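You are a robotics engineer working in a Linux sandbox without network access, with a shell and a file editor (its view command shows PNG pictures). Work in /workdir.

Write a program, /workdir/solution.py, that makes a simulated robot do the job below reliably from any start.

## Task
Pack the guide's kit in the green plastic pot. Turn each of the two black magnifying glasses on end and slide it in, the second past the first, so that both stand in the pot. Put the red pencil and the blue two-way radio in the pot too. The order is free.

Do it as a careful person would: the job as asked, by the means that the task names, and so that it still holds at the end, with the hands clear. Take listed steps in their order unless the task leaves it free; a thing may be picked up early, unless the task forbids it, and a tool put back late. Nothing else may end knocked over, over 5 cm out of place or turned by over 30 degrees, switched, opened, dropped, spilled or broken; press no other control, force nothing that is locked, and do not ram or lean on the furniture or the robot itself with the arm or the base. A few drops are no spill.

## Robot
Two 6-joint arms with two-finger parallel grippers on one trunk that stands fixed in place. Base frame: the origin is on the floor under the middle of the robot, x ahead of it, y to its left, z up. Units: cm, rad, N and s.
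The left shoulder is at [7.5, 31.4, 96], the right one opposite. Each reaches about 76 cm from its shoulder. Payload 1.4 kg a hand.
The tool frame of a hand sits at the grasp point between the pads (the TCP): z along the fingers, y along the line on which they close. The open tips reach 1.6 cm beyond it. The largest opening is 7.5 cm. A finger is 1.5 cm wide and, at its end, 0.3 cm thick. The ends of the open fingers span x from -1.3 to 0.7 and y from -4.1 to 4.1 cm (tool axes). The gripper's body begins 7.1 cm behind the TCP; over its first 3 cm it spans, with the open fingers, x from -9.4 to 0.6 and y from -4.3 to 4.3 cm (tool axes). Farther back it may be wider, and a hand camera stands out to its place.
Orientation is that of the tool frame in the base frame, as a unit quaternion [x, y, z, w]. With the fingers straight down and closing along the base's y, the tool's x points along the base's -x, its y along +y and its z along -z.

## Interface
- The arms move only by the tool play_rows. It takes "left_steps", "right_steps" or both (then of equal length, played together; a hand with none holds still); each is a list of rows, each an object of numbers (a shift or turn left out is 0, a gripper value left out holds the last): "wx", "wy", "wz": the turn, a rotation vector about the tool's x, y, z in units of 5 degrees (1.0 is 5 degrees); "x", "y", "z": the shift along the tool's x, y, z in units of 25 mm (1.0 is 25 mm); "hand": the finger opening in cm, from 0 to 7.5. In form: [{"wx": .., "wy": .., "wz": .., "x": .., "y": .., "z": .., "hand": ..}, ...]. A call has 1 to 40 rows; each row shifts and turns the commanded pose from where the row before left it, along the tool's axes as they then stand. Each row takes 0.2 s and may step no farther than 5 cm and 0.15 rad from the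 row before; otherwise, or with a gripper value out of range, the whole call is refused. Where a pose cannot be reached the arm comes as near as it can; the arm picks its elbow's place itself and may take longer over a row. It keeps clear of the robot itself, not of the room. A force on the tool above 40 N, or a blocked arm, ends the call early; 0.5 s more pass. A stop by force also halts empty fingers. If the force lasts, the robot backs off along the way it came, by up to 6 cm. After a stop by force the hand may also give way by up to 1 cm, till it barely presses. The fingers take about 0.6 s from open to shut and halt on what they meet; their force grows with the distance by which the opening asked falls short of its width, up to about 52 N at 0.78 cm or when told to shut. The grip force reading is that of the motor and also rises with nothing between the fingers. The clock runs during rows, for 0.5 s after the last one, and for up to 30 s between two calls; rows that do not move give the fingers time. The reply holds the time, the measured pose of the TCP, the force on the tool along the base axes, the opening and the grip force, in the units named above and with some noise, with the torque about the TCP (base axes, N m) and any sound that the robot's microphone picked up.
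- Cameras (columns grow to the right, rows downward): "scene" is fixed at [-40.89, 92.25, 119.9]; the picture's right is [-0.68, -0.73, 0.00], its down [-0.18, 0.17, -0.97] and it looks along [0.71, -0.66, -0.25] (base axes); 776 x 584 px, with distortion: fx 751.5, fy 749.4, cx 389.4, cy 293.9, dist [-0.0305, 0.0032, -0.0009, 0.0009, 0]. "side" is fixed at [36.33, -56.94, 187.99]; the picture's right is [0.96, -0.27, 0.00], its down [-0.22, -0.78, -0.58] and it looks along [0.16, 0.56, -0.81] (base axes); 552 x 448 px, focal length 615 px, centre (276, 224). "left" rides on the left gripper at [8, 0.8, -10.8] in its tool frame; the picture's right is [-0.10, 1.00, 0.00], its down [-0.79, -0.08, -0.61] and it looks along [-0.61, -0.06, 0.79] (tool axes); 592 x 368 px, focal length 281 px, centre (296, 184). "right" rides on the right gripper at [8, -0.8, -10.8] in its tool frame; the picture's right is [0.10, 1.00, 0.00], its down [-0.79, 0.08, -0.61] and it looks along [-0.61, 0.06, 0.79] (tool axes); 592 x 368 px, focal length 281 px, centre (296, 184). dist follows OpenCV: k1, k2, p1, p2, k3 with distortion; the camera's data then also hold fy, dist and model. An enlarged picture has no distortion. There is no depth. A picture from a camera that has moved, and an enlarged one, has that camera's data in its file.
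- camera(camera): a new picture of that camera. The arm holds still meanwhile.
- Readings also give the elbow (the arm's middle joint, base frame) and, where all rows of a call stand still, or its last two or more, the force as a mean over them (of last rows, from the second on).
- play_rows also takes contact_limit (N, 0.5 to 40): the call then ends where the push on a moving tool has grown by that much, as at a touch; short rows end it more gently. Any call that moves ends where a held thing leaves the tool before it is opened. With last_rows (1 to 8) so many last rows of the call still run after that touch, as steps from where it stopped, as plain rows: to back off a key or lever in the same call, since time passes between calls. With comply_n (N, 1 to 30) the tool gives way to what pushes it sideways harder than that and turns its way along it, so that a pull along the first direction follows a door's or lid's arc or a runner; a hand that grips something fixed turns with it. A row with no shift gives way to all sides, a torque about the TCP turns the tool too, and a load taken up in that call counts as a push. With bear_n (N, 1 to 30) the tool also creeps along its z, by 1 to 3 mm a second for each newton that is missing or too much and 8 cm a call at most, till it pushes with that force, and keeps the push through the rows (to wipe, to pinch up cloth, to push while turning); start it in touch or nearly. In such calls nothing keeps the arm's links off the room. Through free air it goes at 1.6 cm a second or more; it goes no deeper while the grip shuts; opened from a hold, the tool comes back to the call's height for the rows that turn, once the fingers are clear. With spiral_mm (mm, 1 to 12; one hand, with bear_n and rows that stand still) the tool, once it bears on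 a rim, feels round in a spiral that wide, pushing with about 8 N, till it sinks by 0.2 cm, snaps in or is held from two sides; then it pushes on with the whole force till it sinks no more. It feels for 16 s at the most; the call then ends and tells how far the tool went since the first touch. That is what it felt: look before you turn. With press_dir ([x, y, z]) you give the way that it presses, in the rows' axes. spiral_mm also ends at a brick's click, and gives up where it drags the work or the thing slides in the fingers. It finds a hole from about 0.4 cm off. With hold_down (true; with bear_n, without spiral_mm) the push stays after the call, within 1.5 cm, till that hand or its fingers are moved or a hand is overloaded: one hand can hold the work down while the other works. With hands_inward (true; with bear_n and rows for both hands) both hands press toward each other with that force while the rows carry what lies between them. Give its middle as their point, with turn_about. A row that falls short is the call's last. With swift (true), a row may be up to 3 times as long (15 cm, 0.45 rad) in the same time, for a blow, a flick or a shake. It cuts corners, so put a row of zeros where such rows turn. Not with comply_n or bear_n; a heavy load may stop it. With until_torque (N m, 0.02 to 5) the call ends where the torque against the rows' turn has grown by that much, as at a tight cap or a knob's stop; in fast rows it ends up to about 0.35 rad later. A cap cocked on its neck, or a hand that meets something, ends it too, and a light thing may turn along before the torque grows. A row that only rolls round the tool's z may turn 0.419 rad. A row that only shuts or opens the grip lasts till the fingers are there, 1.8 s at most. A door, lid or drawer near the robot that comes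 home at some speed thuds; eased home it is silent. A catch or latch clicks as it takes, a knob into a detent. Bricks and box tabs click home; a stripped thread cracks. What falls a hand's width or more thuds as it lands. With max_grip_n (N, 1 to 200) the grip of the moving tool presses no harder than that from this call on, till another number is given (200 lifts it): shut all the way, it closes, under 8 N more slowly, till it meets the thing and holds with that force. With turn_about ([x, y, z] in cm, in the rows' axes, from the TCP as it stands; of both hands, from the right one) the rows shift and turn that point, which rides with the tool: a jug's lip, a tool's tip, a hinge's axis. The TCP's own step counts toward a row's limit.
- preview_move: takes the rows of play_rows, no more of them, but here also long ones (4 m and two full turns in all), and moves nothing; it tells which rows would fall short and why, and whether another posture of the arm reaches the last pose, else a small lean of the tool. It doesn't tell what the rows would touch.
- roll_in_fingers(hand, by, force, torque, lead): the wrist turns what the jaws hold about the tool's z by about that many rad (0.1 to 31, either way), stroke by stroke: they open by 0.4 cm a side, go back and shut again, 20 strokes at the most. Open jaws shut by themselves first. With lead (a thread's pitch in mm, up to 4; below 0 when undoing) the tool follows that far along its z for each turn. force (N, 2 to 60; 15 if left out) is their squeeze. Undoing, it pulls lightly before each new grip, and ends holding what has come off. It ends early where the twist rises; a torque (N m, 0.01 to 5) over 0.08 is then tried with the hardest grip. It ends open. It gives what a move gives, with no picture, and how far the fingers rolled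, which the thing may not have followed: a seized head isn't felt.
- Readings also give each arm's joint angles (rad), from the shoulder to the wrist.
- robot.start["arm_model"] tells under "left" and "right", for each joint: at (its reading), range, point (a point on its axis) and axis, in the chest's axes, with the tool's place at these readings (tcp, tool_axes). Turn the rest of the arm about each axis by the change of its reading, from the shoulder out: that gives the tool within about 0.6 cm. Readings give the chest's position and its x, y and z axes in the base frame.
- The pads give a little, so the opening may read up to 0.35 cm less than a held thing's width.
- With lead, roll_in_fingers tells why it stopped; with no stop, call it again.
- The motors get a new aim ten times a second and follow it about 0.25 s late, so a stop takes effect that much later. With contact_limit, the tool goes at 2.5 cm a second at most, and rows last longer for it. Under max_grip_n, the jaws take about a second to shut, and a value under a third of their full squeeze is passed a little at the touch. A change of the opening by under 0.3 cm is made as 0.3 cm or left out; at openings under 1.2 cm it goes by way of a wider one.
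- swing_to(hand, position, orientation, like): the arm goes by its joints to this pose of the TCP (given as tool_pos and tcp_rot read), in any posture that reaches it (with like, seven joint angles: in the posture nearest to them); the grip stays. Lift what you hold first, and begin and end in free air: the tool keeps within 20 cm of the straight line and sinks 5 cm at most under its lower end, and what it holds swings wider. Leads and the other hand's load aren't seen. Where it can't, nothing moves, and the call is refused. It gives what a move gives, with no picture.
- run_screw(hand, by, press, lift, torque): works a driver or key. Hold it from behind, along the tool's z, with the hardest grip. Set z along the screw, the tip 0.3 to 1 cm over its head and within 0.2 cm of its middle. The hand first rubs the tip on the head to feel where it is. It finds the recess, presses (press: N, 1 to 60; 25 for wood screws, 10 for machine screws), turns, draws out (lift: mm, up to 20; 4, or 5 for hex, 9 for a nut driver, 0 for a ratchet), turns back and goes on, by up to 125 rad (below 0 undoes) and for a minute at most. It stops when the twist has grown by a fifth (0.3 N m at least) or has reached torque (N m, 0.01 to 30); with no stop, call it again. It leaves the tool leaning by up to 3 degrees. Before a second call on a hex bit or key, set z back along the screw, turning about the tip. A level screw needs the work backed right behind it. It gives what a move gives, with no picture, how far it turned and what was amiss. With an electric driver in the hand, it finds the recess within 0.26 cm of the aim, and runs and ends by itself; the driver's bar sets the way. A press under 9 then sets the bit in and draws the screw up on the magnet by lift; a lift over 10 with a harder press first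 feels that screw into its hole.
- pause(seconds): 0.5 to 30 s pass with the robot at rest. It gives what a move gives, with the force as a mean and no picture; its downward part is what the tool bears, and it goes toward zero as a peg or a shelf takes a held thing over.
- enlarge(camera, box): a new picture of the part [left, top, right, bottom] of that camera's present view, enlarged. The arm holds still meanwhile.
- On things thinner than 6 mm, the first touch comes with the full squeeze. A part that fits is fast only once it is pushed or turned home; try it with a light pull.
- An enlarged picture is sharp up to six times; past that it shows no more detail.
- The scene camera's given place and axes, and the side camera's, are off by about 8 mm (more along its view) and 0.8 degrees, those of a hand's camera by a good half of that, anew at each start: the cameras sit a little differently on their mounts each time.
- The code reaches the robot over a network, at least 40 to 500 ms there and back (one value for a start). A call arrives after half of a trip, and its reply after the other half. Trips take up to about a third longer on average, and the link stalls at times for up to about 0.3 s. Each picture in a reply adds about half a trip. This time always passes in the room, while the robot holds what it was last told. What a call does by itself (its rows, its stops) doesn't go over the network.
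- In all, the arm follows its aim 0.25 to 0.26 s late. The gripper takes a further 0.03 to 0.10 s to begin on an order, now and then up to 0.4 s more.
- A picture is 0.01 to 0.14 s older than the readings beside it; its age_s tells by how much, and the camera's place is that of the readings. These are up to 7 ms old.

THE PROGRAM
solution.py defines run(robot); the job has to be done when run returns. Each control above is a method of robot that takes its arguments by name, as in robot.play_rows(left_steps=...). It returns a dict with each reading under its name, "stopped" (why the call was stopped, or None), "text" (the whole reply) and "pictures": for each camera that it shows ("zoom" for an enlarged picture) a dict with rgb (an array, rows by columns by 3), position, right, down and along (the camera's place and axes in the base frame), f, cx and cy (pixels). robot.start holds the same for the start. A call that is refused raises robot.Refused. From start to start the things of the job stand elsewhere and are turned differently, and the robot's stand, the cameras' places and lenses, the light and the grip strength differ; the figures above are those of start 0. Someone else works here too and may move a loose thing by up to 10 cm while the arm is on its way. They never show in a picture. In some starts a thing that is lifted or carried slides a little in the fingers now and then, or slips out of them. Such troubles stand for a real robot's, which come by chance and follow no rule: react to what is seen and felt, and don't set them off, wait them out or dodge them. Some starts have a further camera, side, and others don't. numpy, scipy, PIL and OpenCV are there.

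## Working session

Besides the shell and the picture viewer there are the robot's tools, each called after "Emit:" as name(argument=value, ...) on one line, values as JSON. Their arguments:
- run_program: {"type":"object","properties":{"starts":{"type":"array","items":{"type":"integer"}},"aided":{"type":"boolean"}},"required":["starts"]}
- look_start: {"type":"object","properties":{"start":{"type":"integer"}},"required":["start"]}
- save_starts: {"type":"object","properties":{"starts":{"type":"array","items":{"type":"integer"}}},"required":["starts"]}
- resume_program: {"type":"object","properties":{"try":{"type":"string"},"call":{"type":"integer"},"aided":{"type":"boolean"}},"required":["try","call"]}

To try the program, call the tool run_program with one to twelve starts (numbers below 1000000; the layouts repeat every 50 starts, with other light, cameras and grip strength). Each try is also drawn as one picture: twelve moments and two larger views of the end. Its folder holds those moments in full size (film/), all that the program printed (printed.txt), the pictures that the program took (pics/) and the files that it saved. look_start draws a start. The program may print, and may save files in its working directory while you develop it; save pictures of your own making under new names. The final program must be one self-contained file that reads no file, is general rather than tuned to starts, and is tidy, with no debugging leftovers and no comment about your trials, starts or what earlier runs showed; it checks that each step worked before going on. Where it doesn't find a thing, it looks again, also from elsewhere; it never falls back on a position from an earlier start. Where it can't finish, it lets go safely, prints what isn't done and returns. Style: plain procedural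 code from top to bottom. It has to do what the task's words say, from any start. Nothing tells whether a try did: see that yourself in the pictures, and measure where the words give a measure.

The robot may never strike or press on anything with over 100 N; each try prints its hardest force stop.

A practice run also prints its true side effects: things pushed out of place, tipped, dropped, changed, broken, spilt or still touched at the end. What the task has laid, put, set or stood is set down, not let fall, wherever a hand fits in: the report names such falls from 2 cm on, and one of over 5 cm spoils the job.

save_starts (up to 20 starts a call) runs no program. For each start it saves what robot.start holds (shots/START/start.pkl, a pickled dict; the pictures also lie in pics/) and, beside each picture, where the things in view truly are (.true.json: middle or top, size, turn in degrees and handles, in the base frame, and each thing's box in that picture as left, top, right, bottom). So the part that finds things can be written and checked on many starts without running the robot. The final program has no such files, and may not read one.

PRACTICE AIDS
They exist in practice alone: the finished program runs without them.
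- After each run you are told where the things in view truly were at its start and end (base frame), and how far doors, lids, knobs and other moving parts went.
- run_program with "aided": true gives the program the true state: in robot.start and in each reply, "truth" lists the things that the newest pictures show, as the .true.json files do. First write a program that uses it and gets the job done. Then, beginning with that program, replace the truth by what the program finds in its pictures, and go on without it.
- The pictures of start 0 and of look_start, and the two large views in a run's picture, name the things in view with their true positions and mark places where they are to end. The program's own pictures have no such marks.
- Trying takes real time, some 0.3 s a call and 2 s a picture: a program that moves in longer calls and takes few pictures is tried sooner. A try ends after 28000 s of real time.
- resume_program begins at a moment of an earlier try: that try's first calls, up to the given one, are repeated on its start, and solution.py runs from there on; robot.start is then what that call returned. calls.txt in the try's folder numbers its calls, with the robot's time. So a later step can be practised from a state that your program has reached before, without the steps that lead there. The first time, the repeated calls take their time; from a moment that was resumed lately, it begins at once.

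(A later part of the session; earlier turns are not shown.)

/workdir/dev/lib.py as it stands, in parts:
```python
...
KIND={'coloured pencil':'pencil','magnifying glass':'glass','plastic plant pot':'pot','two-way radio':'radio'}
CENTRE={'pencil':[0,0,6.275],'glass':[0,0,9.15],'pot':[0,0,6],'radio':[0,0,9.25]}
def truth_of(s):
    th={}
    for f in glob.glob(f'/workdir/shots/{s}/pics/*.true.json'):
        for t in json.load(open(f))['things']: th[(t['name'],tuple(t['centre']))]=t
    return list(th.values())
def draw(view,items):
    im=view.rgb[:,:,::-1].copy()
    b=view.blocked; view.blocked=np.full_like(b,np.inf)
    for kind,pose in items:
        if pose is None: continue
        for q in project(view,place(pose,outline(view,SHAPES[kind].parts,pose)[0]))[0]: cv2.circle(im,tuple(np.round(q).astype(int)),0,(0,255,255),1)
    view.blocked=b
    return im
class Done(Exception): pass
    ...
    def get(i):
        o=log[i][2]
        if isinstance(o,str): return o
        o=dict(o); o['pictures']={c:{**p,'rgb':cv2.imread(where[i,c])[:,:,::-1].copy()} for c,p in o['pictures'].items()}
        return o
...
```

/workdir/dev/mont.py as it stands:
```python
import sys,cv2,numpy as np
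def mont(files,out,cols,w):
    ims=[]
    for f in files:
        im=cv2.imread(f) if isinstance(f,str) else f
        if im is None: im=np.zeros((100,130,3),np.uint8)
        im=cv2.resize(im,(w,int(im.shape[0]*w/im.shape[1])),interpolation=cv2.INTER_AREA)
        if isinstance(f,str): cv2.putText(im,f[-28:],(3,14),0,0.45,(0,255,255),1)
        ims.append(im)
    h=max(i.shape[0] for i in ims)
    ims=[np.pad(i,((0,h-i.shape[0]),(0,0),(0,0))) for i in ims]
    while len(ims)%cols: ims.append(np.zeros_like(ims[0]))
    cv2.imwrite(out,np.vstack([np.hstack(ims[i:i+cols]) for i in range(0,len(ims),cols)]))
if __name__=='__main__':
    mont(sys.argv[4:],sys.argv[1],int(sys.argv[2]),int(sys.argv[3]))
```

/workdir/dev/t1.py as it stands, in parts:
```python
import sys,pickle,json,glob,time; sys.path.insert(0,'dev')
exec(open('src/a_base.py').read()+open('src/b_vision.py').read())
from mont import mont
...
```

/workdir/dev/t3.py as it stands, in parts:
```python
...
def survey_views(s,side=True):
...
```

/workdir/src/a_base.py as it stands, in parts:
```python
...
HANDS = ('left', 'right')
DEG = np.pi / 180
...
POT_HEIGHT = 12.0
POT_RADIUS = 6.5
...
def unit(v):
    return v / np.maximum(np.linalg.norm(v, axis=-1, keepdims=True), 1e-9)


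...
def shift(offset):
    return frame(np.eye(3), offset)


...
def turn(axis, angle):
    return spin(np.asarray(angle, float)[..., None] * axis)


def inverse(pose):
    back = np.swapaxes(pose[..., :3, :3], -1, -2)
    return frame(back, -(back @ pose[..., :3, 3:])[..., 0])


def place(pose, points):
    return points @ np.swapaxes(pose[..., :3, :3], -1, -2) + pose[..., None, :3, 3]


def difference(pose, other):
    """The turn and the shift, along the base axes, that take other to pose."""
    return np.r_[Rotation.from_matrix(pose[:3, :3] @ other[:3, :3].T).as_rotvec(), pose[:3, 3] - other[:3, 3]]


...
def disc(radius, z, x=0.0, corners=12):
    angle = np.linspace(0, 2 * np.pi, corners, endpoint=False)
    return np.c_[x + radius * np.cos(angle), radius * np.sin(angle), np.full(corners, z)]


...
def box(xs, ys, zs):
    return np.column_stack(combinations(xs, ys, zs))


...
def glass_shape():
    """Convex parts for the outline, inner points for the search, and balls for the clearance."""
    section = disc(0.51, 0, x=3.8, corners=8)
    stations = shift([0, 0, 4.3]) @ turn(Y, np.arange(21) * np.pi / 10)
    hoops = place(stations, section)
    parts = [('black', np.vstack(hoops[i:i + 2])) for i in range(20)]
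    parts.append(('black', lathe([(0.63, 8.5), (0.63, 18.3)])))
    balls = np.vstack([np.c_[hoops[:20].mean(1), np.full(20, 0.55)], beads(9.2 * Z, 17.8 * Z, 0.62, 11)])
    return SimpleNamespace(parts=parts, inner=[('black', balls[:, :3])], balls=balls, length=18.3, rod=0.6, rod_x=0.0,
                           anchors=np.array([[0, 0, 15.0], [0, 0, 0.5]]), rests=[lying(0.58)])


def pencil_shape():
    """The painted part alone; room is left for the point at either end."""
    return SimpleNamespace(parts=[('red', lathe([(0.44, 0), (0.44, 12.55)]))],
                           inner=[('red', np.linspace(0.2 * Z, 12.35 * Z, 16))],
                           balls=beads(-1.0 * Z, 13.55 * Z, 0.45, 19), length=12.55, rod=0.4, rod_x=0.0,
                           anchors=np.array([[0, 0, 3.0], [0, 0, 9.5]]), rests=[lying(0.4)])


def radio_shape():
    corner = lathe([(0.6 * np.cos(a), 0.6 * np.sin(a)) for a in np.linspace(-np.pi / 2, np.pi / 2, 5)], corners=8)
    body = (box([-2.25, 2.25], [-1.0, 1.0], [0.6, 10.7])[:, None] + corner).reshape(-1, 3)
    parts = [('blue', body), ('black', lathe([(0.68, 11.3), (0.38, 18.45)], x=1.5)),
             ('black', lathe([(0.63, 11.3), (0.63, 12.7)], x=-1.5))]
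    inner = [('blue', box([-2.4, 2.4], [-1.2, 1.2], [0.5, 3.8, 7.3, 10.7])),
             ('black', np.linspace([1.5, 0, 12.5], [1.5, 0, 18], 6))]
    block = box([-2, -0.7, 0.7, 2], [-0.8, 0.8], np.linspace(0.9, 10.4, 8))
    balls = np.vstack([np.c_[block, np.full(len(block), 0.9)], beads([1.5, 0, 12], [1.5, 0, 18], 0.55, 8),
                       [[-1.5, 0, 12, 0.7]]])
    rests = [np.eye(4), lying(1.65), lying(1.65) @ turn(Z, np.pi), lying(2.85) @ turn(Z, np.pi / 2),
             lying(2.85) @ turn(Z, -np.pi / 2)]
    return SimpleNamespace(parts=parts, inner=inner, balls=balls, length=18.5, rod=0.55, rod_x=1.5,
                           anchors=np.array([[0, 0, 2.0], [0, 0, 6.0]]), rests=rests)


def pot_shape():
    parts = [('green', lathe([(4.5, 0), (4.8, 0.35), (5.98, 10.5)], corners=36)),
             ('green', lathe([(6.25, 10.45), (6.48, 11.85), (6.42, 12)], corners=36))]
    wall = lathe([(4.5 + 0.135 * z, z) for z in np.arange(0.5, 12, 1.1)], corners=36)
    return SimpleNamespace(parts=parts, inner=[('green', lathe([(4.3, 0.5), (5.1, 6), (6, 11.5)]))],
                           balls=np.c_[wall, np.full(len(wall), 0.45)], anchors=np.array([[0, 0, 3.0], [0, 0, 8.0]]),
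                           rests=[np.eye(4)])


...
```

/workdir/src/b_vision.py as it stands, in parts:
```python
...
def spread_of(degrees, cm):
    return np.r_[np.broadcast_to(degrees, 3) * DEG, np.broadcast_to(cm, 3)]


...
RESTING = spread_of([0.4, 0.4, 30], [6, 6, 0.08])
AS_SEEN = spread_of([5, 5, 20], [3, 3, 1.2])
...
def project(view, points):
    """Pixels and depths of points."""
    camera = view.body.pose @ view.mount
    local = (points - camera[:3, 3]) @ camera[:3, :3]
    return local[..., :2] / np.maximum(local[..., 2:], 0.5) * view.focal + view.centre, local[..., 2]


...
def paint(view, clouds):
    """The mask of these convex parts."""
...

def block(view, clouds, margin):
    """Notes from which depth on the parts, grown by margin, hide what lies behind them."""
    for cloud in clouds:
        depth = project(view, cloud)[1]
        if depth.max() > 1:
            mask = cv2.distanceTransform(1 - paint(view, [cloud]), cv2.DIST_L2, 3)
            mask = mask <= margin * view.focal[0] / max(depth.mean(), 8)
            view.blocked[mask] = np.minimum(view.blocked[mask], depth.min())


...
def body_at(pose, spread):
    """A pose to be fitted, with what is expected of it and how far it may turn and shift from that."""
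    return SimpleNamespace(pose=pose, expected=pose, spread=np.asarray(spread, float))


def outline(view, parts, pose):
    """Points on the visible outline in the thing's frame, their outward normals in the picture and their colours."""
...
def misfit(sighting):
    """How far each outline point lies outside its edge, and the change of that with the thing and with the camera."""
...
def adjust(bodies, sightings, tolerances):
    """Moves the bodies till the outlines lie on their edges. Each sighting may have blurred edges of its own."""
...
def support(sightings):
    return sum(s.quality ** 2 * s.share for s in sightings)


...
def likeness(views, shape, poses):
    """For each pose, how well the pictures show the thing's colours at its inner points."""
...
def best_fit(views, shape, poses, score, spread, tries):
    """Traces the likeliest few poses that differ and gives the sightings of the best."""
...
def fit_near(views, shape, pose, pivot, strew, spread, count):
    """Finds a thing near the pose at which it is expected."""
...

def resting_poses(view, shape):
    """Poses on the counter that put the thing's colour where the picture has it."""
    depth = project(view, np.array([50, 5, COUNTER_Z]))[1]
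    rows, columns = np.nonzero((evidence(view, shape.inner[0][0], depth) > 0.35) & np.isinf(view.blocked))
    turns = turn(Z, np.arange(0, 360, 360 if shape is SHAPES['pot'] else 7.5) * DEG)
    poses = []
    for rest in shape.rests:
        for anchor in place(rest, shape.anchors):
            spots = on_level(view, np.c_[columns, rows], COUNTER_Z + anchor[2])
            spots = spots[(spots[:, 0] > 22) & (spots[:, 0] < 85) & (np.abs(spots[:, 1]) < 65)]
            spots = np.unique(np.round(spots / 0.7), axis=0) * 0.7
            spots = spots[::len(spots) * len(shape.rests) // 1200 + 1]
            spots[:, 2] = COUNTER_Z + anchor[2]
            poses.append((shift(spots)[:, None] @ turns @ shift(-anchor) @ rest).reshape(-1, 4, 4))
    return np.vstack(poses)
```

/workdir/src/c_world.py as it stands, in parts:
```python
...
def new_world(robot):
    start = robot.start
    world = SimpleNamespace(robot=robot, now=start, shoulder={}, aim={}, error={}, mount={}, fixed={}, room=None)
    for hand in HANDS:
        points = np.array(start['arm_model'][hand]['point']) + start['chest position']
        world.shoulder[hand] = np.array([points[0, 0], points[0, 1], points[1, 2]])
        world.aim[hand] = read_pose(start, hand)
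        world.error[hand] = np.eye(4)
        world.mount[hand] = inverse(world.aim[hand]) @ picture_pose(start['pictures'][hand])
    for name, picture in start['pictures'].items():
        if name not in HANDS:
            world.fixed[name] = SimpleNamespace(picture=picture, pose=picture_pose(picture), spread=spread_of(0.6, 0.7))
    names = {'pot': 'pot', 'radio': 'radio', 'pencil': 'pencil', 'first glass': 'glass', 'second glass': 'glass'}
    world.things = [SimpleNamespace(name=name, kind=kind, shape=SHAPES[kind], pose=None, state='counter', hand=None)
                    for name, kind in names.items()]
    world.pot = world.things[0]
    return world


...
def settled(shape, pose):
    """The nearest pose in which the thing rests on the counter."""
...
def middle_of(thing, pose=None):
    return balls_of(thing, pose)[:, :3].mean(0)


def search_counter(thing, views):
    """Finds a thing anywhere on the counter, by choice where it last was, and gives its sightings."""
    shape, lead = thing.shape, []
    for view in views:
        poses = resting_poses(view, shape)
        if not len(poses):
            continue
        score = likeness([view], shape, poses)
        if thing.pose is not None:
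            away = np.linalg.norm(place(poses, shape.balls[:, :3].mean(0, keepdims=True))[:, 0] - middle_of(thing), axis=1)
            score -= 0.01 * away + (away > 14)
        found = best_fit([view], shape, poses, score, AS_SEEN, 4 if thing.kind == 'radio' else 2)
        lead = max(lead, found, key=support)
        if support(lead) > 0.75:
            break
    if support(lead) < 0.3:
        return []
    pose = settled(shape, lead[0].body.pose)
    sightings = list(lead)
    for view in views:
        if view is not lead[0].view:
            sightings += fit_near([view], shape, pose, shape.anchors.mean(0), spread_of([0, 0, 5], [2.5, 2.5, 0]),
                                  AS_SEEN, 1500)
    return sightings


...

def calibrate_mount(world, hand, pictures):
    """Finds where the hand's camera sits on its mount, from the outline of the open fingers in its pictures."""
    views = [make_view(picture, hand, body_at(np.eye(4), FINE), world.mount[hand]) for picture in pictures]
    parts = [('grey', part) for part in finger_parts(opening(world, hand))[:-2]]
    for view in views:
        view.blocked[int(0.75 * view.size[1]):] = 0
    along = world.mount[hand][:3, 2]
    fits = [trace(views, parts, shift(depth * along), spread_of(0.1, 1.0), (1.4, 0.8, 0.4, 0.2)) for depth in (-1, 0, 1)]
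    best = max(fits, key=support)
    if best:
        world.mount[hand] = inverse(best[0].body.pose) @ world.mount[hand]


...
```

View /workdir/dev/m1.png

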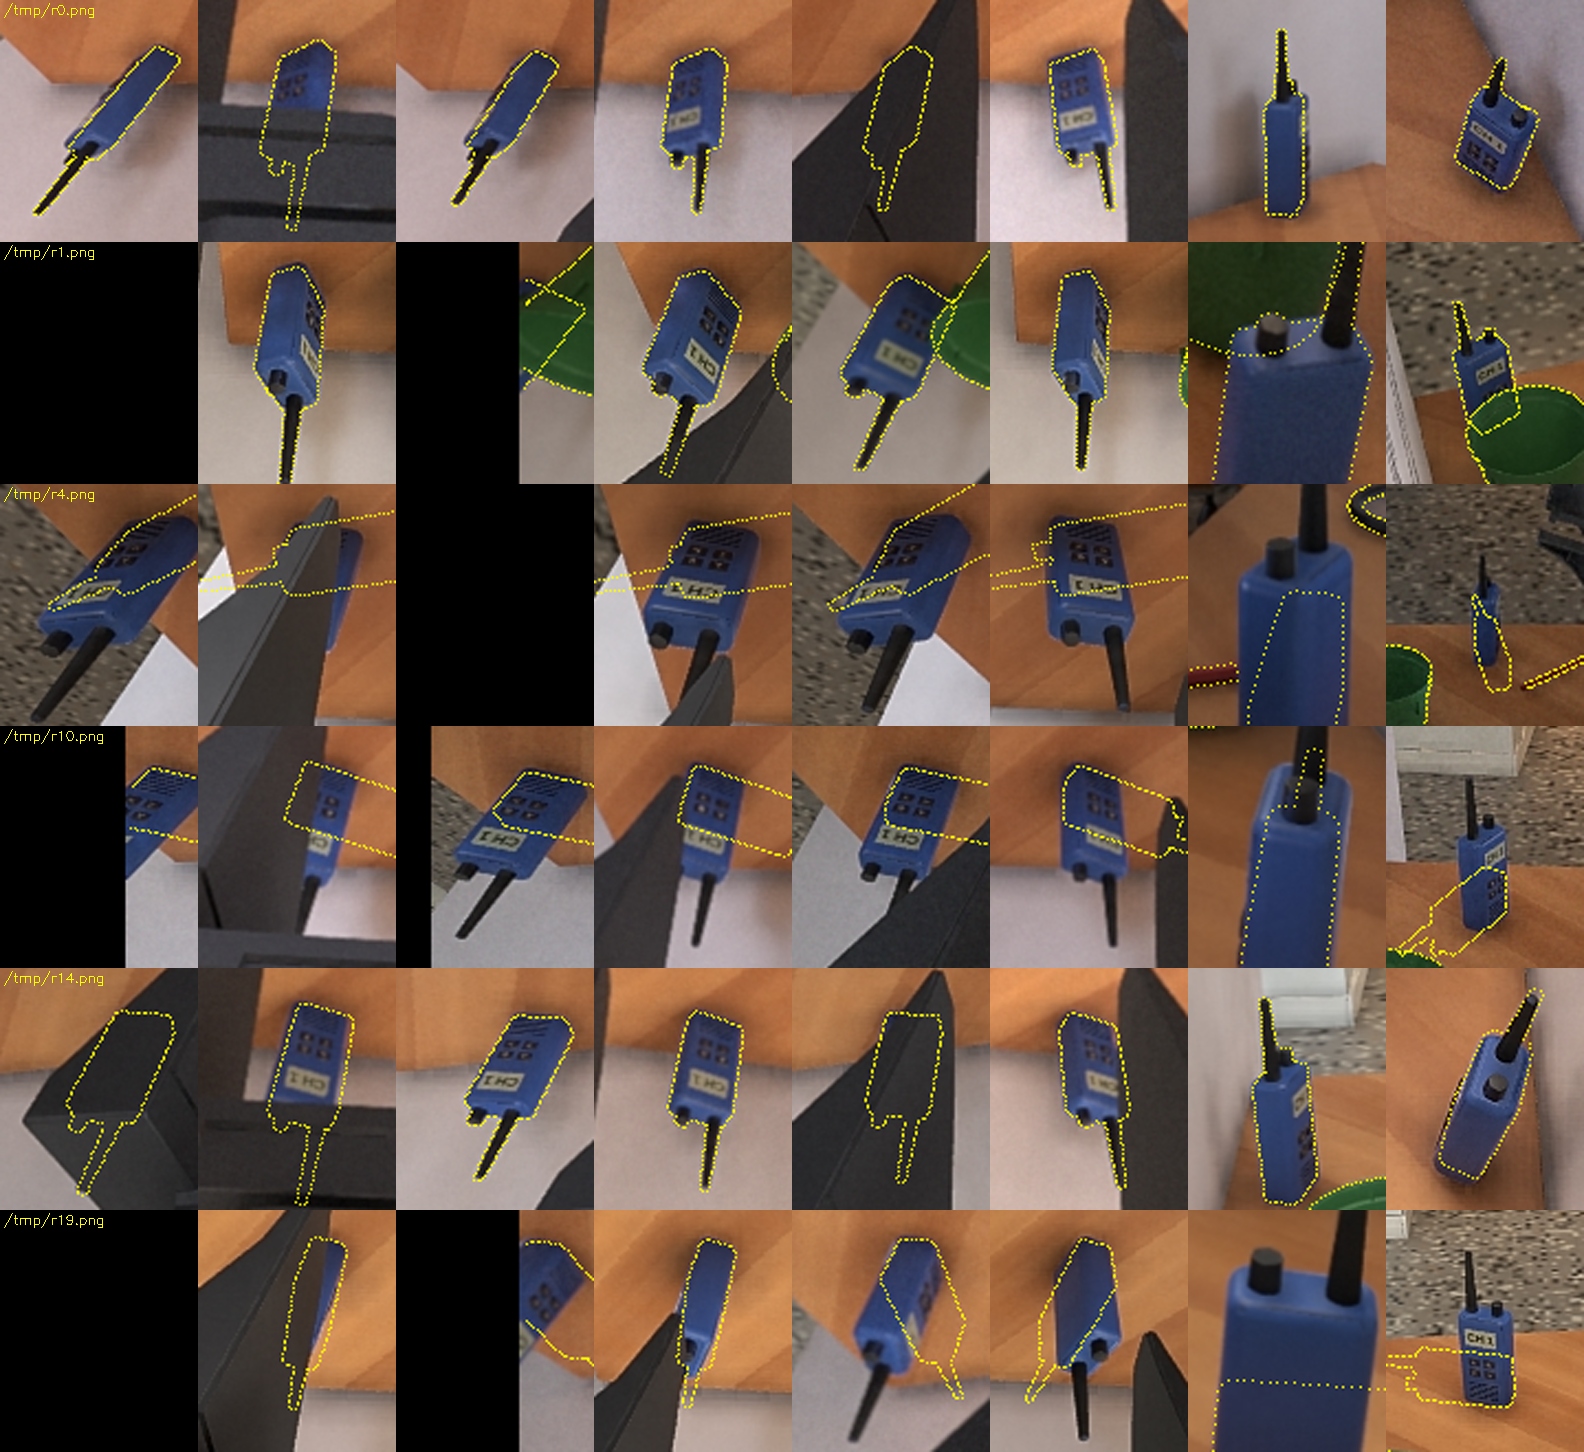

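```bash
cd /workdir; python3 - <<'E'
s=open('src/c_world.py').read()
old=s[s.index('def search_counter(thing, views):'):s.index('def calibrate_mount(')]
new='''def expected_share(views, shape, pose):
    return sum(outline(view, shape.parts, pose)[3] for view in views)


def search_counter(thing, views):
    """Finds a thing anywhere on the counter, by choice where it last was, and gives its sightings."""
    shape, best, best_merit = thing.shape, [], 0.3
    for rests, lead in [(rests, view) for rests in (shape.rests[:1], shape.rests[1:]) if rests for view in views]:
        poses = resting_poses(lead, shape, rests)
        if not len(poses):
            continue
        score = likeness([lead], shape, poses)
        if thing.pose is not None:
            middles = place(poses, shape.balls[:, :3].mean(0, keepdims=True))[:, 0]
            away = np.linalg.norm(middles - middle_of(thing), axis=1)
            score -= 0.01 * away + (away > 14)
        likely = np.argsort(-score)[:3000]
        poses, score = poses[likely], score[likely]
        found = best_fit([lead], shape, poses, score + (likeness(views, shape, poses) - 0.25) * (score > 0.26), AS_SEEN, 3)
        if support(found) < 0.3:
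            continue
        pose = settled(shape, found[0].body.pose)
        for view in views:
            if view is not lead:
                found += fit_near([view], shape, pose, shape.anchors.mean(0), spread_of([0, 0, 5], [2.5, 2.5, 0]),
                                  AS_SEEN, 1500)
        expected = expected_share(views, shape, pose)
        merit = support(found) - 0.25 * expected
        if merit > best_merit:
            best, best_merit = found, merit
        if best_merit > max(0.25 * expected, 0.55):
            break
    return best


def cameras_of(views):
    return list({id(view.body): view.body for view in views}.values())


def hide_behind(view, thing, pose):
    """Notes what a thing hides in a picture, so that the same pixels are not taken for another."""
    clouds = [place(pose, cloud) for _, cloud in thing.shape.parts]
    if thing.kind == 'pot':
        depth = project(view, clouds[1])[1]
        mouth = paint(view, [place(pose, disc(POT_RADIUS - 0.5, POT_HEIGHT, corners=24))]) > 0
        limit = np.where(mouth, depth.max() + 12, depth.min())
        view.blocked = np.where(paint(view, clouds) > 0, np.minimum(view.blocked, limit), view.blocked)
    else:
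        block(view, clouds, 0.15, 3.0 if thing.kind == 'glass' else 0.0)


def locate(world, views):
    """Finds the things on the counter and fits them and the cameras to all pictures at once."""
    sightings, bodies = [], {}
    for thing in sorted((t for t in world.things if t.state == 'counter'), key=lambda t: t.pose is None):
        if thing.pose is not None and expected_share(views, thing.shape, thing.pose) < 0.3:
            continue
        found = search_counter(thing, views)
        if not found and thing.pose is not None and expected_share(views, thing.shape, thing.pose) > 0.9:
            thing.pose = None
            found = search_counter(thing, views)
        if not found:
            continue
        bodies[thing.name] = body_at(settled(thing.shape, found[0].body.pose), RESTING)
        for sighting in found:
            hide_behind(sighting.view, thing, sighting.body.pose)
            sighting.body = bodies[thing.name]
        sightings += found
        adjust(cameras_of(views) + list(bodies.values()), sightings, (20, 5, 2, 1, 0.4, 0.2, 0.1))
    sightings = [s for s in sightings if s.error < 2.5]
    adjust(cameras_of(views) + list(bodies.values()), sightings, (0.1, 0.05))
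    for thing in world.things:
        thing.sightings = [s for s in sightings if s.body is bodies.get(thing.name)]
        if thing.sightings:
            thing.pose = bodies[thing.name].pose
    for view in views:
        if view.name in HANDS and any(s.view is view for s in sightings):
            world.error[view.name] = inverse(view.read) @ view.body.pose
    return sightings


'''
s=s.replace(old,new)
s=s.replace("names = {'pot': 'pot', 'radio': 'radio', 'pencil': 'pencil', 'first glass': 'glass', 'second glass': 'glass'}","names = {'pot': 'pot', 'first glass': 'glass', 'second glass': 'glass', 'pencil': 'pencil', 'radio': 'radio'}")
open('src/c_world.py','w').write(s)
s=open('src/b_vision.py').read()
s=s.replace("def resting_poses(view, shape):","def resting_poses(view, shape, rests):").replace("for rest in shape.rests:","for rest in rests:").replace("len(shape.rests) // 1200","len(rests) // 1200")
s=s.replace("def block(view, clouds, margin):","def block(view, clouds, margin, ahead=0.0):").replace("view.blocked[mask] = np.minimum(view.blocked[mask], depth.min())","view.blocked[mask] = np.minimum(view.blocked[mask], depth.min() - ahead)")
open('src/b_vision.py','w').write(s)
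E
python3 dev/t3.py 0 1 4 10 14 15 19 21 24 27 31 37; python3 dev/mont.py dev/m1.png 1 1400 /tmp/r{4,10,19,21,27}.png
```

```text
0  pot  1.0  0.2 n4 q0.90 gla  0.7  0.1 n7 q0.99 gla  0.8  0.5 n8 q0.99 pen  0.4 -0.5 n8 q0.99 rad  1.4 -0.1 n6 q0.86 | 39.0 77.5 [] 3.8s
1  pot  0.5 -0.5 n8 q0.92 gla  0.2  0.1 n8 q0.98 gla  0.5  0.4 n8 q0.98 pen  0.6 -0.5 n6 q0.99 rad  0.4 -0.8 n6 q0.82 | 29.0 66.5 [[56.0, 44.9, 92.0]] 4.1s
4  pot  0.6  0.3 n7 q0.94 gla  0.4  0.4 n8 q0.96 gla  0.4  0.9 n7 q0.96 pen -0.1 -0.3 n7 q0.98 rad  0.6 -0.2 n6 q0.76 | 25.0 67.5 [] 3.8s
10  pot  0.4  0.6 n5 q0.93 gla  0.2  0.7 n8 q0.98 gla  9.3  3.5 n8 q0.81 pen -0.1  0.6 n8 q1.00 rad  0.6  0.1 n7 q0.94 | 39.0 76.5 [] 3.6s
14  pot  0.2  0.5 n7 q0.97 gla -0.1  0.7 n8 q0.98 gla -0.0  0.8 n8 q0.97 pen -0.1 -0.1 n8 q0.99 rad  0.4  0.2 n4 q0.82 | 34.0 71.5 [] 3.7s
15  pot  0.6  0.2 n7 q0.92 gla  0.3  0.3 n8 q0.98 gla  0.6  0.6 n6 q0.99 pen  0.3  0.1 n6 q0.99 rad  0.5 -0.0 n4 q0.88 | 34.0 71.5 [[61.0, 57.9, 92.0]] 4.0s
19  pot  0.7  0.0 n6 q0.94 gla  0.3  0.4 n8 q0.99 gla  0.4  0.6 n7 q0.99 pen  0.6  0.1 n8 q1.00 rad  0.4 -0.4 n6 q0.84 | 34.0 71.5 [[61.0, 63.4, 92.0]] 3.9s
21  pot  0.3 -0.2 n7 q0.89 gla  0.1  0.0 n8 q0.93 gla  0.4  0.1 n7 q0.95 pen -0.2 -0.5 n8 q0.98 rad  0.1 -0.6 n5 q0.83 | 26.0 71.5 [[61.0, 59.7, 92.0]] 3.8s
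24  pot  0.4 -0.0 n5 q0.90 gla -0.1  0.1 n8 q0.97 gla  0.1  0.4 n7 q0.96 pen -0.6 -0.3 n6 q0.99 rad  0.0 -0.2 n8 q0.86 | 39.0 76.5 [[61.7, 48.0, 92.0]] 4.4s
27  pot  0.4  0.5 n5 q0.81 gla  0.6  0.9 n8 q0.98 gla  0.3  0.8 n8 q0.92 pen -0.0  0.8 n5 q0.99 rad  0.8  0.4 n7 q0.85 | 29.0 67.5 [[52.5, 43.0, 92.0]] 3.9s
31  pot  0.2 -0.0 n8 q0.97 gla  0.0  0.2 n7 q0.98 gla  0.3  0.2 n5 q0.91 pen  0.0 -0.1 n8 q0.99 rad  0.1 -0.3 n5 q0.96 | 34.0 70.5 [] 3.9s
37  pot  1.4  0.3 n6 q0.97 gla  1.0  0.5 n7 q0.98 gla  1.2  0.8 n7 q0.99 pen  1.0 -0.5 n8 q1.00 rad  1.4 -0.3 n6 q0.97 | 39.0 77.5 [] 4.1s
```

View /workdir/dev/m1.png

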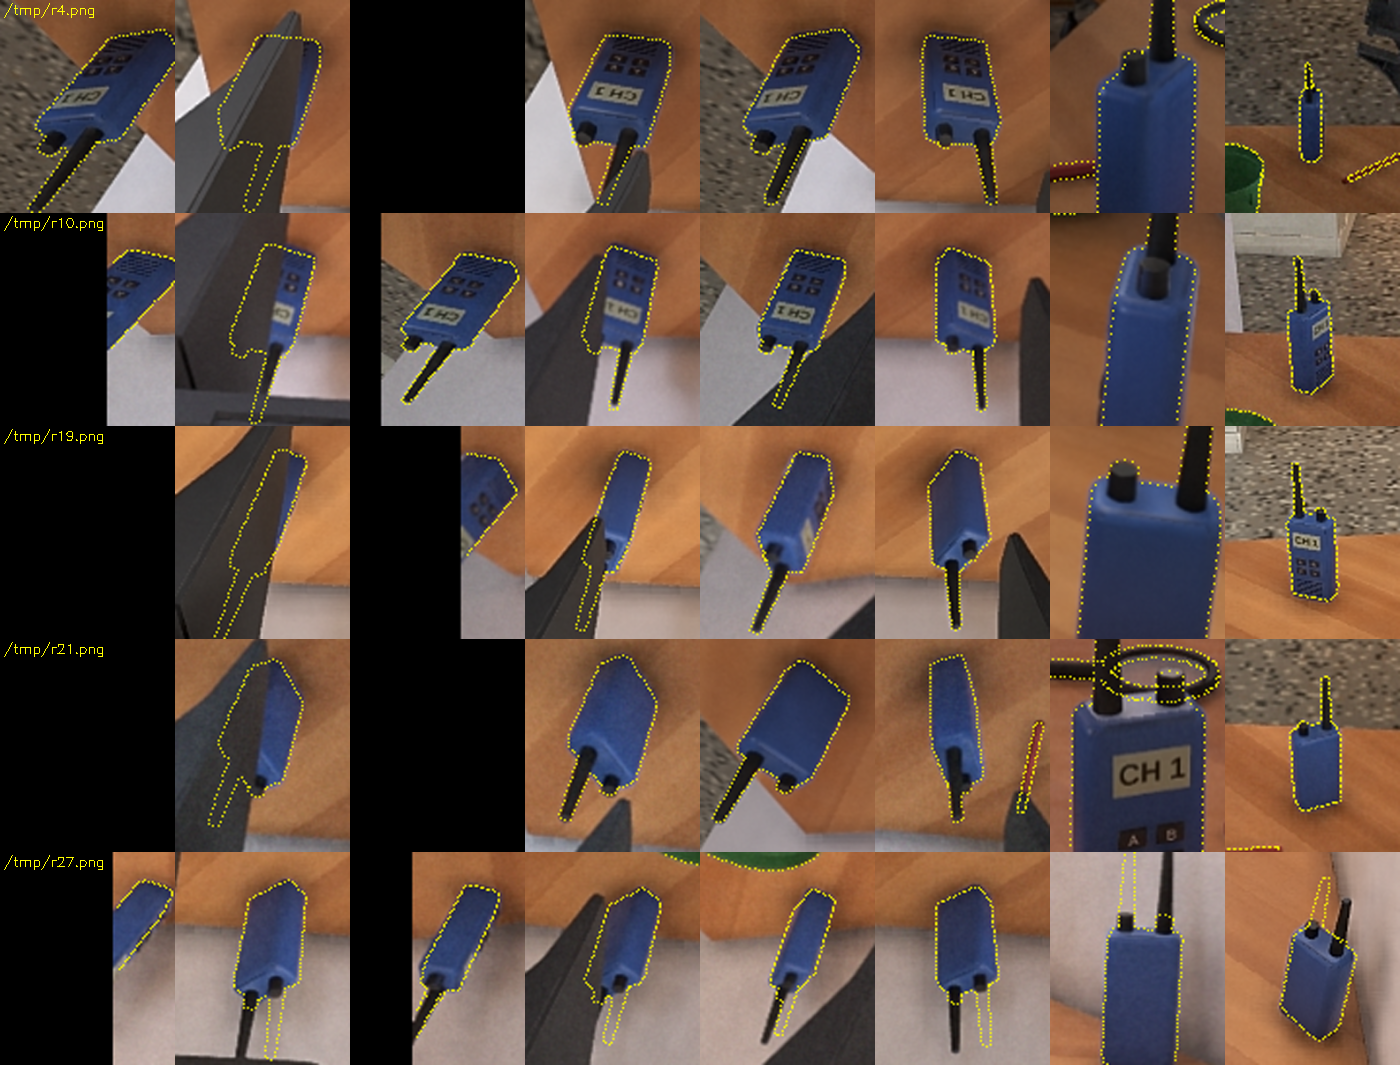

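```bash
cd /workdir; cat > /tmp/a.py <<'E'
__name__='x'
exec(open('/workdir/dev/t3.py').read())
w,views=survey_views(10)
locate(w,views)
print([(t['name'],t['centre']) for t in truth_of(10)])
for t in w.things: print(t.name,t.pose[:3,3],t.pose[:3,2],[(views.index(s.view) if False else [i for i,v in enumerate(views) if v is s.view][0],round(s.quality,2),round(s.share,2)) for s in t.sightings])
mont([draw(v,[(t.kind,t.pose) for t in w.things]) for v in (views[0],views[2],views[4],views[7])],'dev/m1.png',2,700)
E
python3 /tmp/a.py
```

```text
[('magnifying glass', [59.8, 35.1, 70.6]), ('plastic plant pot', [65.5, 10.0, 76.0]), ('magnifying glass', [48.5, 15.8, 70.6]), ('coloured pencil', [47.2, -5.0, 70.4]), ('two-way radio', [61.8, -21.0, 79.2]), ('computer mouse', [50.2, 62.6, 71.9])]
pot [66.01 10.64 70.03] [-0.01 -0.    1.  ] [(4, np.float64(0.97), np.float64(1.0)), (2, np.float64(0.89), np.float64(0.3)), (5, np.float64(0.94), np.float64(0.91)), (6, np.float64(0.91), np.float64(1.0)), (7, np.float64(0.94), np.float64(1.0))]
first glass [48.68 25.62 70.48] [ 0. -1.  0.] [(0, np.float64(1.0), np.float64(0.49)), (1, np.float64(0.99), np.float64(0.75)), (2, np.float64(0.97), np.float64(1.0)), (3, np.float64(0.99), np.float64(1.0)), (4, np.float64(0.99), np.float64(1.0)), (5, np.float64(0.98), np.float64(0.66)), (6, np.float64(0.92), np.float64(1.0)), (7, np.float64(0.99), np.float64(1.0))]
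second glass [60.   38.54 70.59] [ 1.  0. -0.] [(0, np.float64(0.94), np.float64(0.56)), (1, np.float64(0.94), np.float64(0.66)), (2, np.float64(0.77), np.float64(1.0)), (3, np.float64(0.76), np.float64(1.0)), (4, np.float64(0.95), np.float64(0.51)), (5, np.float64(0.55), np.float64(0.42)), (6, np.float64(0.89), np.float64(0.43)), (7, np.float64(0.69), np.float64(1.0))]
pencil [42.16 -0.51 70.33] [ 0.79 -0.62  0.  ] [(0, np.float64(1.0), np.float64(1.0)), (1, np.float64(1.0), np.float64(1.0)), (2, np.float64(1.0), np.float64(1.0)), (3, np.float64(1.0), np.float64(1.0)), (4, np.float64(1.0), np.float64(1.0)), (5, np.float64(1.0), np.float64(1.0)), (6, np.float64(1.0), np.float64(1.0)), (7, np.float64(1.0), np.float64(1.0))]
radio [ 62.28 -20.74  70.06] [ 0.01 -0.01  1.  ] [(0, np.float64(1.0), np.float64(0.32)), (2, np.float64(0.9), np.float64(1.0)), (3, np.float64(0.97), np.float64(0.25)), (4, np.float64(1.0), np.float64(0.34)), (5, np.float64(0.96), np.float64(0.62)), (6, np.float64(0.95), np.float64(0.81)), (7, np.float64(0.83), np.float64(1.0))]
```

View /workdir/dev/m1.png

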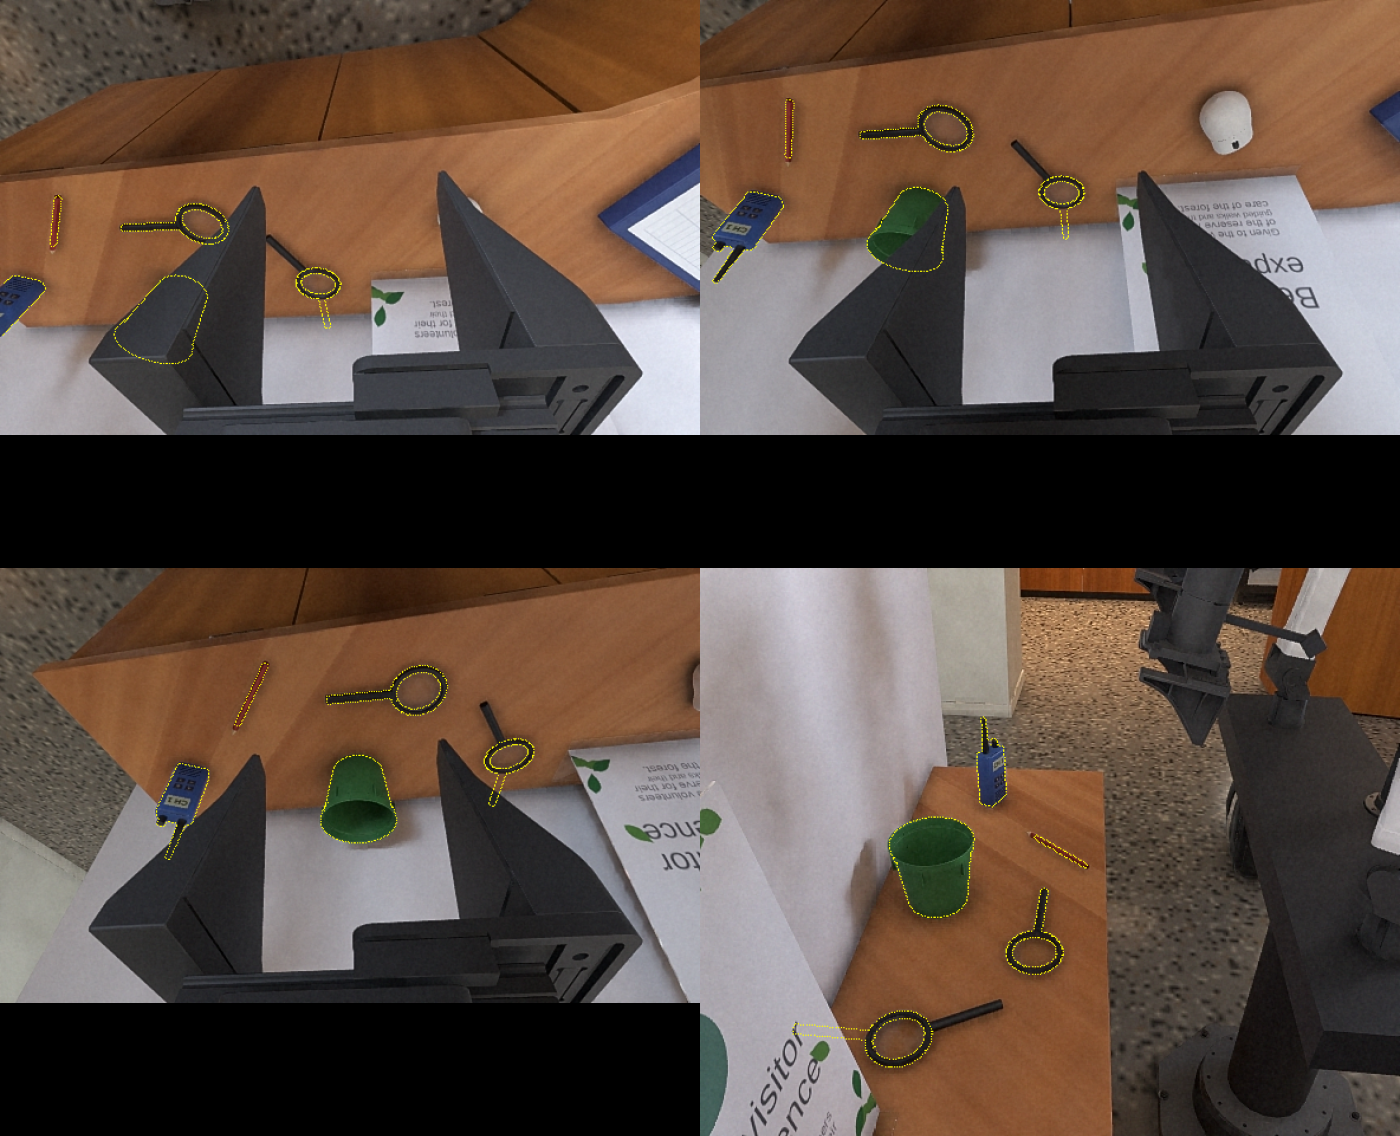

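```bash
cd /workdir; python3 - <<'E'
s=open('src/c_world.py').read()
old=s[s.index("        bodies[thing.name] = body_at(settled(thing.shape, found[0].body.pose), RESTING)"):s.index("    sightings = [s for s in sightings if s.error < 2.5]")]
new='''        body = bodies[thing.name] = body_at(settled(thing.shape, found[0].body.pose), RESTING)
        adjust(cameras_of(views) + list(bodies.values()), sightings + tied(found, body), (20, 5, 2, 1, 0.4, 0.2))
        hub = shift(place(body.pose, thing.shape.hub[None])[0])
        poses = hub @ turn(Z, np.arange(1 if thing.kind == 'pot' else 120) * 3 * DEG) @ inverse(hub) @ body.pose
        again = best_fit(views, thing.shape, poses, likeness(views, thing.shape, poses) + 0.2, RESTING, 2)
        if support(again) > 0.9 * support(found):
            found, body.pose = again, again[0].body.pose
            body.expected = settled(thing.shape, body.pose)
        sightings += tied(found, body)
        adjust(cameras_of(views) + list(bodies.values()), sightings, (0.4, 0.2, 0.1))
        for view in views:
            hide_behind(view, thing, body.pose)
'''
s=s.replace(old,new)
s=s.replace('''def cameras_of(views):''','''def tied(sightings, body):
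    for sighting in sightings:
        sighting.body = body
    return sightings


def cameras_of(views):''')
open('src/c_world.py','w').write(s)
s=open('src/a_base.py').read()
s=s.replace("anchors=np.array([[0, 0, 15.0], [0, 0, 0.5]]), rests","hub=4.3 * Z, anchors=np.array([[0, 0, 15.0], [0, 0, 0.5]]), rests")
s=s.replace("anchors=np.array([[0, 0, 3.0], [0, 0, 9.5]])","hub=6.3 * Z, anchors=np.array([[0, 0, 3.0], [0, 0, 9.5]])")
s=s.replace("anchors=np.array([[0, 0, 2.0], [0, 0, 6.0]])","hub=5.6 * Z, anchors=np.array([[0, 0, 2.0], [0, 0, 6.0]])")
s=s.replace("rests=[np.eye(4)])","hub=6 * Z, rests=[np.eye(4)])")
s=s.replace("box([-2.25, 2.25], [-1.0, 1.0], [0.6, 10.7])","box([-2.3, 2.3], [-1.08, 1.08], [0.6, 10.7])")
open('src/a_base.py','w').write(s)
E
python3 dev/t3.py 0 1 4 10 14 15 19 21 24 27 31 37
```

```text
0  pot  1.1  0.1 n4 q0.90 gla  0.8  0.1 n7 q0.98 gla  1.0  0.4 n8 q0.98 pen  0.6 -0.5 n8 q0.98 rad  1.4 -0.3 n6 q0.85 | 39.0 77.5 [] 4.7s
1  pot  0.5 -0.5 n8 q0.92 gla  0.2  0.1 n8 q0.95 gla  0.5  0.4 n8 q0.97 pen  0.5 -0.5 n6 q0.98 rad  0.3 -0.8 n6 q0.80 | 29.0 66.5 [[56.0, 44.9, 92.0]] 4.7s
4  pot  0.6  0.2 n7 q0.93 gla  0.3  0.4 n8 q0.95 gla  0.4  0.9 n7 q0.96 pen -0.2 -0.4 n7 q0.97 rad  0.5 -0.2 n6 q0.74 | 25.0 67.5 [] 4.6s
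10  pot  0.7  0.6 n5 q0.86 gla  0.4  0.7 n8 q0.97 gla  0.5  1.1 n8 q0.97 pen -0.0  0.7 n8 q0.97 rad  0.8  0.0 n7 q0.93 | 39.0 76.5 [] 4.4s
14  pot  0.2  0.6 n7 q0.95 gla -0.2  0.7 n8 q0.98 gla -0.0  0.9 n8 q0.96 pen -0.1 -0.2 n8 q0.97 rad  0.4  0.3 n5 q0.84 | 34.0 71.5 [] 4.5s
15  pot  0.7  0.2 n7 q0.92 gla  0.4  0.3 n8 q0.99 gla  0.7  0.6 n6 q0.98 pen  0.3  0.0 n6 q0.95 rad  0.6 -0.1 n4 q0.86 | 34.0 71.5 [[61.0, 57.9, 92.0]] 4.7s
19  pot  0.7  0.0 n6 q0.93 gla  0.3  0.4 n8 q0.98 gla  0.5  0.6 n7 q0.99 pen -0.3 -0.4 n8 q0.97 rad  0.4 -0.4 n6 q0.83 | 34.0 72.5 [[61.0, 63.4, 92.0]] 4.6s
21  pot  0.4 -0.2 n7 q0.89 gla  0.1  0.0 n8 q0.92 gla  0.5  0.1 n7 q0.93 pen -0.1 -0.5 n8 q0.96 rad  0.2 -0.7 n5 q0.80 | 26.0 71.5 [[61.0, 59.7, 92.0]] 4.7s
24  pot  0.5 -0.0 n5 q0.90 gla -0.1  0.1 n8 q0.96 gla  0.1  0.5 n7 q0.95 pen -0.6 -0.3 n5 q0.97 rad  0.1 -0.2 n8 q0.83 | 39.0 76.5 [[61.7, 48.0, 92.0]] 5.6s
27  pot  0.3  0.5 n5 q0.86 gla  0.5  0.9 n8 q0.97 gla  0.1  0.7 n8 q0.91 pen -0.2  0.7 n5 q0.98 rad  0.6  0.2 n8 q0.89 | 29.0 66.5 [[52.5, 43.0, 92.0]] 4.6s
31  pot  0.2  0.0 n8 q0.97 gla -0.1  0.2 n7 q0.96 gla  0.2  0.2 n5 q0.90 pen -0.2 -0.0 n8 q0.98 rad  0.0 -0.3 n5 q0.94 | 34.0 70.5 [] 4.5s
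37  pot  1.5  0.3 n6 q0.96 gla  1.0  0.6 n7 q0.98 gla  1.3  0.9 n7 q0.99 pen  1.1 -0.5 n8 q0.98 rad  1.5 -0.4 n6 q0.96 | 39.0 77.5 [] 4.7s
```

```bash
cd /workdir; cat > dev/t4.py <<'E'
__name__='x'
exec(open('/workdir/dev/t3.py').read())
names=['pot r0','pot r10','pot rim','pot h','pot foot z','gl R','gl tube','gl end','gl hr','rad w','rad t','rad h','ant h','pen L','pen r','ant r']
def feats(kind,P):
    F=np.zeros((len(P),len(names),3)); r=unit(P*[1,1,0]); z=P[:,2]
    if kind=='pot':
        low=z<10.44
        F[low,0]=(r*(1-z/10.5)[:,None])[low]; F[low,1]=(r*(z/10.5)[:,None])[low]; F[~low,2]=r[~low]; F[~low,3]=Z; F[z<0.5,4]=Z
    if kind=='glass':
        ring=z<8.6; q=unit((P-4.3*Z)*[1,0,1]); F[ring,5]=q[ring]; F[ring,6]=unit(P-4.3*Z-3.8*q)[ring]; F[z>18.2,7]=Z; F[~ring,8]=r[~ring]
    if kind=='radio':
        b=z<11.31; F[b,9]=(np.sign(P[:,:1])*X)[b]; F[b,10]=(np.sign(P[:,1:2])*Y)[b]; F[b&(z>10.6),11]=Z; F[z>18.4,12]=Z; a=z>12.8; F[a,15]=unit((P-1.5*X)*[1,1,0])[a]
    if kind=='pencil':
        F[:,13]=np.outer((z-6.275)/12.55,Z); F[:,14]=r
    return F
A=np.eye(len(names))*1.0;b=np.zeros(len(names)); B={}
for s in (0,1,4,10,14,15,19,21,24,27,31,37):
    w,views=survey_views(s); S=locate(w,views); tr=truth_of(s); bodies=[]
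    for t in w.things:
        c=place(t.pose,np.array([CENTRE[t.kind]]))[0]
        e=min((c-np.array(x['centre']) for x in tr if KIND.get(x['name'])==t.kind),key=np.linalg.norm)
        bd=t.sightings[0].body; bd.expected=settled(t.shape,shift(-e)@t.pose); bodies.append(bd)
        bd.spread=spread_of([.2,.2,10],[.1,.1,.03] if t.kind!='pencil' else [1,1,.03])
        for x in t.sightings: x.kind=t.kind
    al=cameras_of(views)+bodies
    adjust(al,S,(2,1,.5,.2,.1,.1))
    ix={id(x):6*i for i,x in enumerate(al)}; n0=6*len(al); n=n0+len(views); N=n+len(names)
    M=np.zeros((N,N)); g=np.zeros(N)
    st=np.r_[np.concatenate([x.spread for x in al]),np.full(len(views),.5)]**-2.; M[:n,:n]+=np.diag(st); g[:n0]+=st[:n0]*np.concatenate([difference(x.pose,x.expected) for x in al])
    for x in S:
        e,bt,bc=misfit(x); J=np.zeros((len(e),N)); J[:,ix[id(x.body)]:][:,:6]=bt; J[:,ix[id(x.view.body)]:][:,:6]=bc
        vi=[i for i,v in enumerate(views) if v is x.view][0]; J[:,n0+vi]=1
        J[:,n:]=np.einsum('pfk,pk->pf',feats(x.kind,x.points),bt[:,3:]@x.body.pose[:3,:3])
        no=.35+.025*x.scale; wt=min(1,80/len(e))/no**2/(1+(e/(2*no))**2); M+=J.T@(J*wt[:,None]); g+=J.T@(wt*e)
        B.setdefault((x.kind,x.view.name in HANDS),[]).append(np.median(e))
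    K=np.linalg.solve(M[:n,:n],M[:n,n:]); A+=M[n:,n:]-M[n:,:n]@K; b+=g[n:]-K.T@g[:n]
    print(s,[difference(v.body.pose,v.body.expected)[3:].round(1) for v in views[:6]])
d=-np.linalg.solve(A,b); sd=np.sqrt(np.diag(np.linalg.inv(A)))
for a in zip(names,d.round(3),sd.round(3)): print(*a)
for k,v in B.items(): print(k,np.mean(v).round(2),np.std(v).round(2))
E
python3 dev/t4.py
```

```text
0 [array([ 0.1, -0.8,  1.3]), array([-0.4, -0.6,  0.7]), array([-0.3, -0.5,  0.9]), array([-0.5, -0.6,  0.2]), array([-0.4,  0.8,  0.4]), array([-0.7, -0.6,  0.7])]
1 [array([-0.3,  0. ,  0.4]), array([-0.4, -0.1,  0.6]), array([-0.6, -0. ,  0.8]), array([-0.7,  0.4,  0.7]), array([0.2, 0.8, 0.4]), array([-0.4, -0.3,  1. ])]
4 [array([-0.3,  0. ,  0.2]), array([-0.7, -0.7,  0.4]), array([-0.5,  0.3,  0.7]), array([-0.2, -1. ,  0. ]), array([-0.1, -0.2,  0.2]), array([-0.5, -0.4,  0.5])]
10 [array([-0.7, -0. ,  0.2]), array([-0.2, -0.4,  0.3]), array([-0.3, -0. ,  0.8]), array([-0.4, -0.4,  0.1]), array([-0.6,  0.3,  0.5]), array([-0.8, -0.5,  0.5])]
14 [array([-0.5,  0. ,  0.8]), array([ 0.2, -1.4,  0.6]), array([-0., -0.,  1.]), array([ 0. , -1.2,  0.3]), array([-0.2,  0.2,  0.4]), array([-0.2, -1. ,  0.4])]
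15 [array([ 0.2, -0.2,  0.8]), array([-0.6, -0.7,  1.1]), array([-0.4, -0.4,  0.5]), array([-0.5, -0.9,  0.2]), array([-0.1,  0.6, -0.1]), array([-0.6, -0.4,  0. ])]
19 [array([-0.7,  0.3,  0.7]), array([-0.2, -0.6,  0.3]), array([-0.6,  0.4,  0.5]), array([-0.2, -0.6,  0.3]), array([ 0. , -0. ,  0.8]), array([-0.3, -0.7,  0.3])]
21 [array([0. , 1.9, 0.5]), array([ 0.3, -0.2,  1.3]), array([-0.2,  1.2,  1. ]), array([-0.2,  0.1,  1.1]), array([-0.7, -1.1,  1.2]), array([-0.2, -0.6,  0.8])]
24 [array([ 0.5,  0.1, -0.4]), array([-0.2, -0.4,  0. ]), array([-0.2,  0.2,  0.8]), array([-0.4, -0.3,  0.3]), array([-0.3,  0.5,  0.6]), array([-0.4, -0.4,  0.2])]
27 [array([-0.6,  1.5,  0.8]), array([ 0. , -1.1,  0.4]), array([-0.5,  1.2,  1.6]), array([ 0.5, -1.7,  0. ]), array([-0.6, -1. ,  1.5]), array([-0. , -0.7, -0.1])]
31 [array([0.1, 0.2, 1.2]), array([ 0.9, -1.3, -0.6]), array([-0.3,  0.1,  0.7]), array([ 0.3, -0.8, -0.2]), array([ 0.1, -0.5,  0.6]), array([-1. ,  0.4,  0.4])]
37 [array([-0.9,  0.1,  1. ]), array([-0. ,  0.3,  0. ]), array([-1. ,  0. ,  1.1]), array([-1.1, -0.1,  0.2]), array([-0.7, -0.1,  0.4]), array([-0.8, -0.6,  0.4])]
pot r0 -0.268 0.007
pot r10 0.045 0.008
pot rim 0.002 0.006
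pot h -0.073 0.013
pot foot z -0.086 0.013
gl R -0.064 0.002
gl tube -0.057 0.003
gl end -0.202 0.013
gl hr -0.033 0.003
rad w -0.192 0.005
rad t -0.151 0.005
rad h 0.062 0.012
ant h -0.169 0.019
pen L 0.147 0.02
pen r 0.033 0.003
ant r -0.008 0.004
('pot', True) 0.54 0.57
('pot', False) 0.45 0.39
('glass', True) 0.83 0.28
('glass', False) 0.64 0.28
('pencil', True) 0.15 0.17
('pencil', False) 0.12 0.16
('radio', True) 1.32 0.56
('radio', False) 0.82 0.46
```

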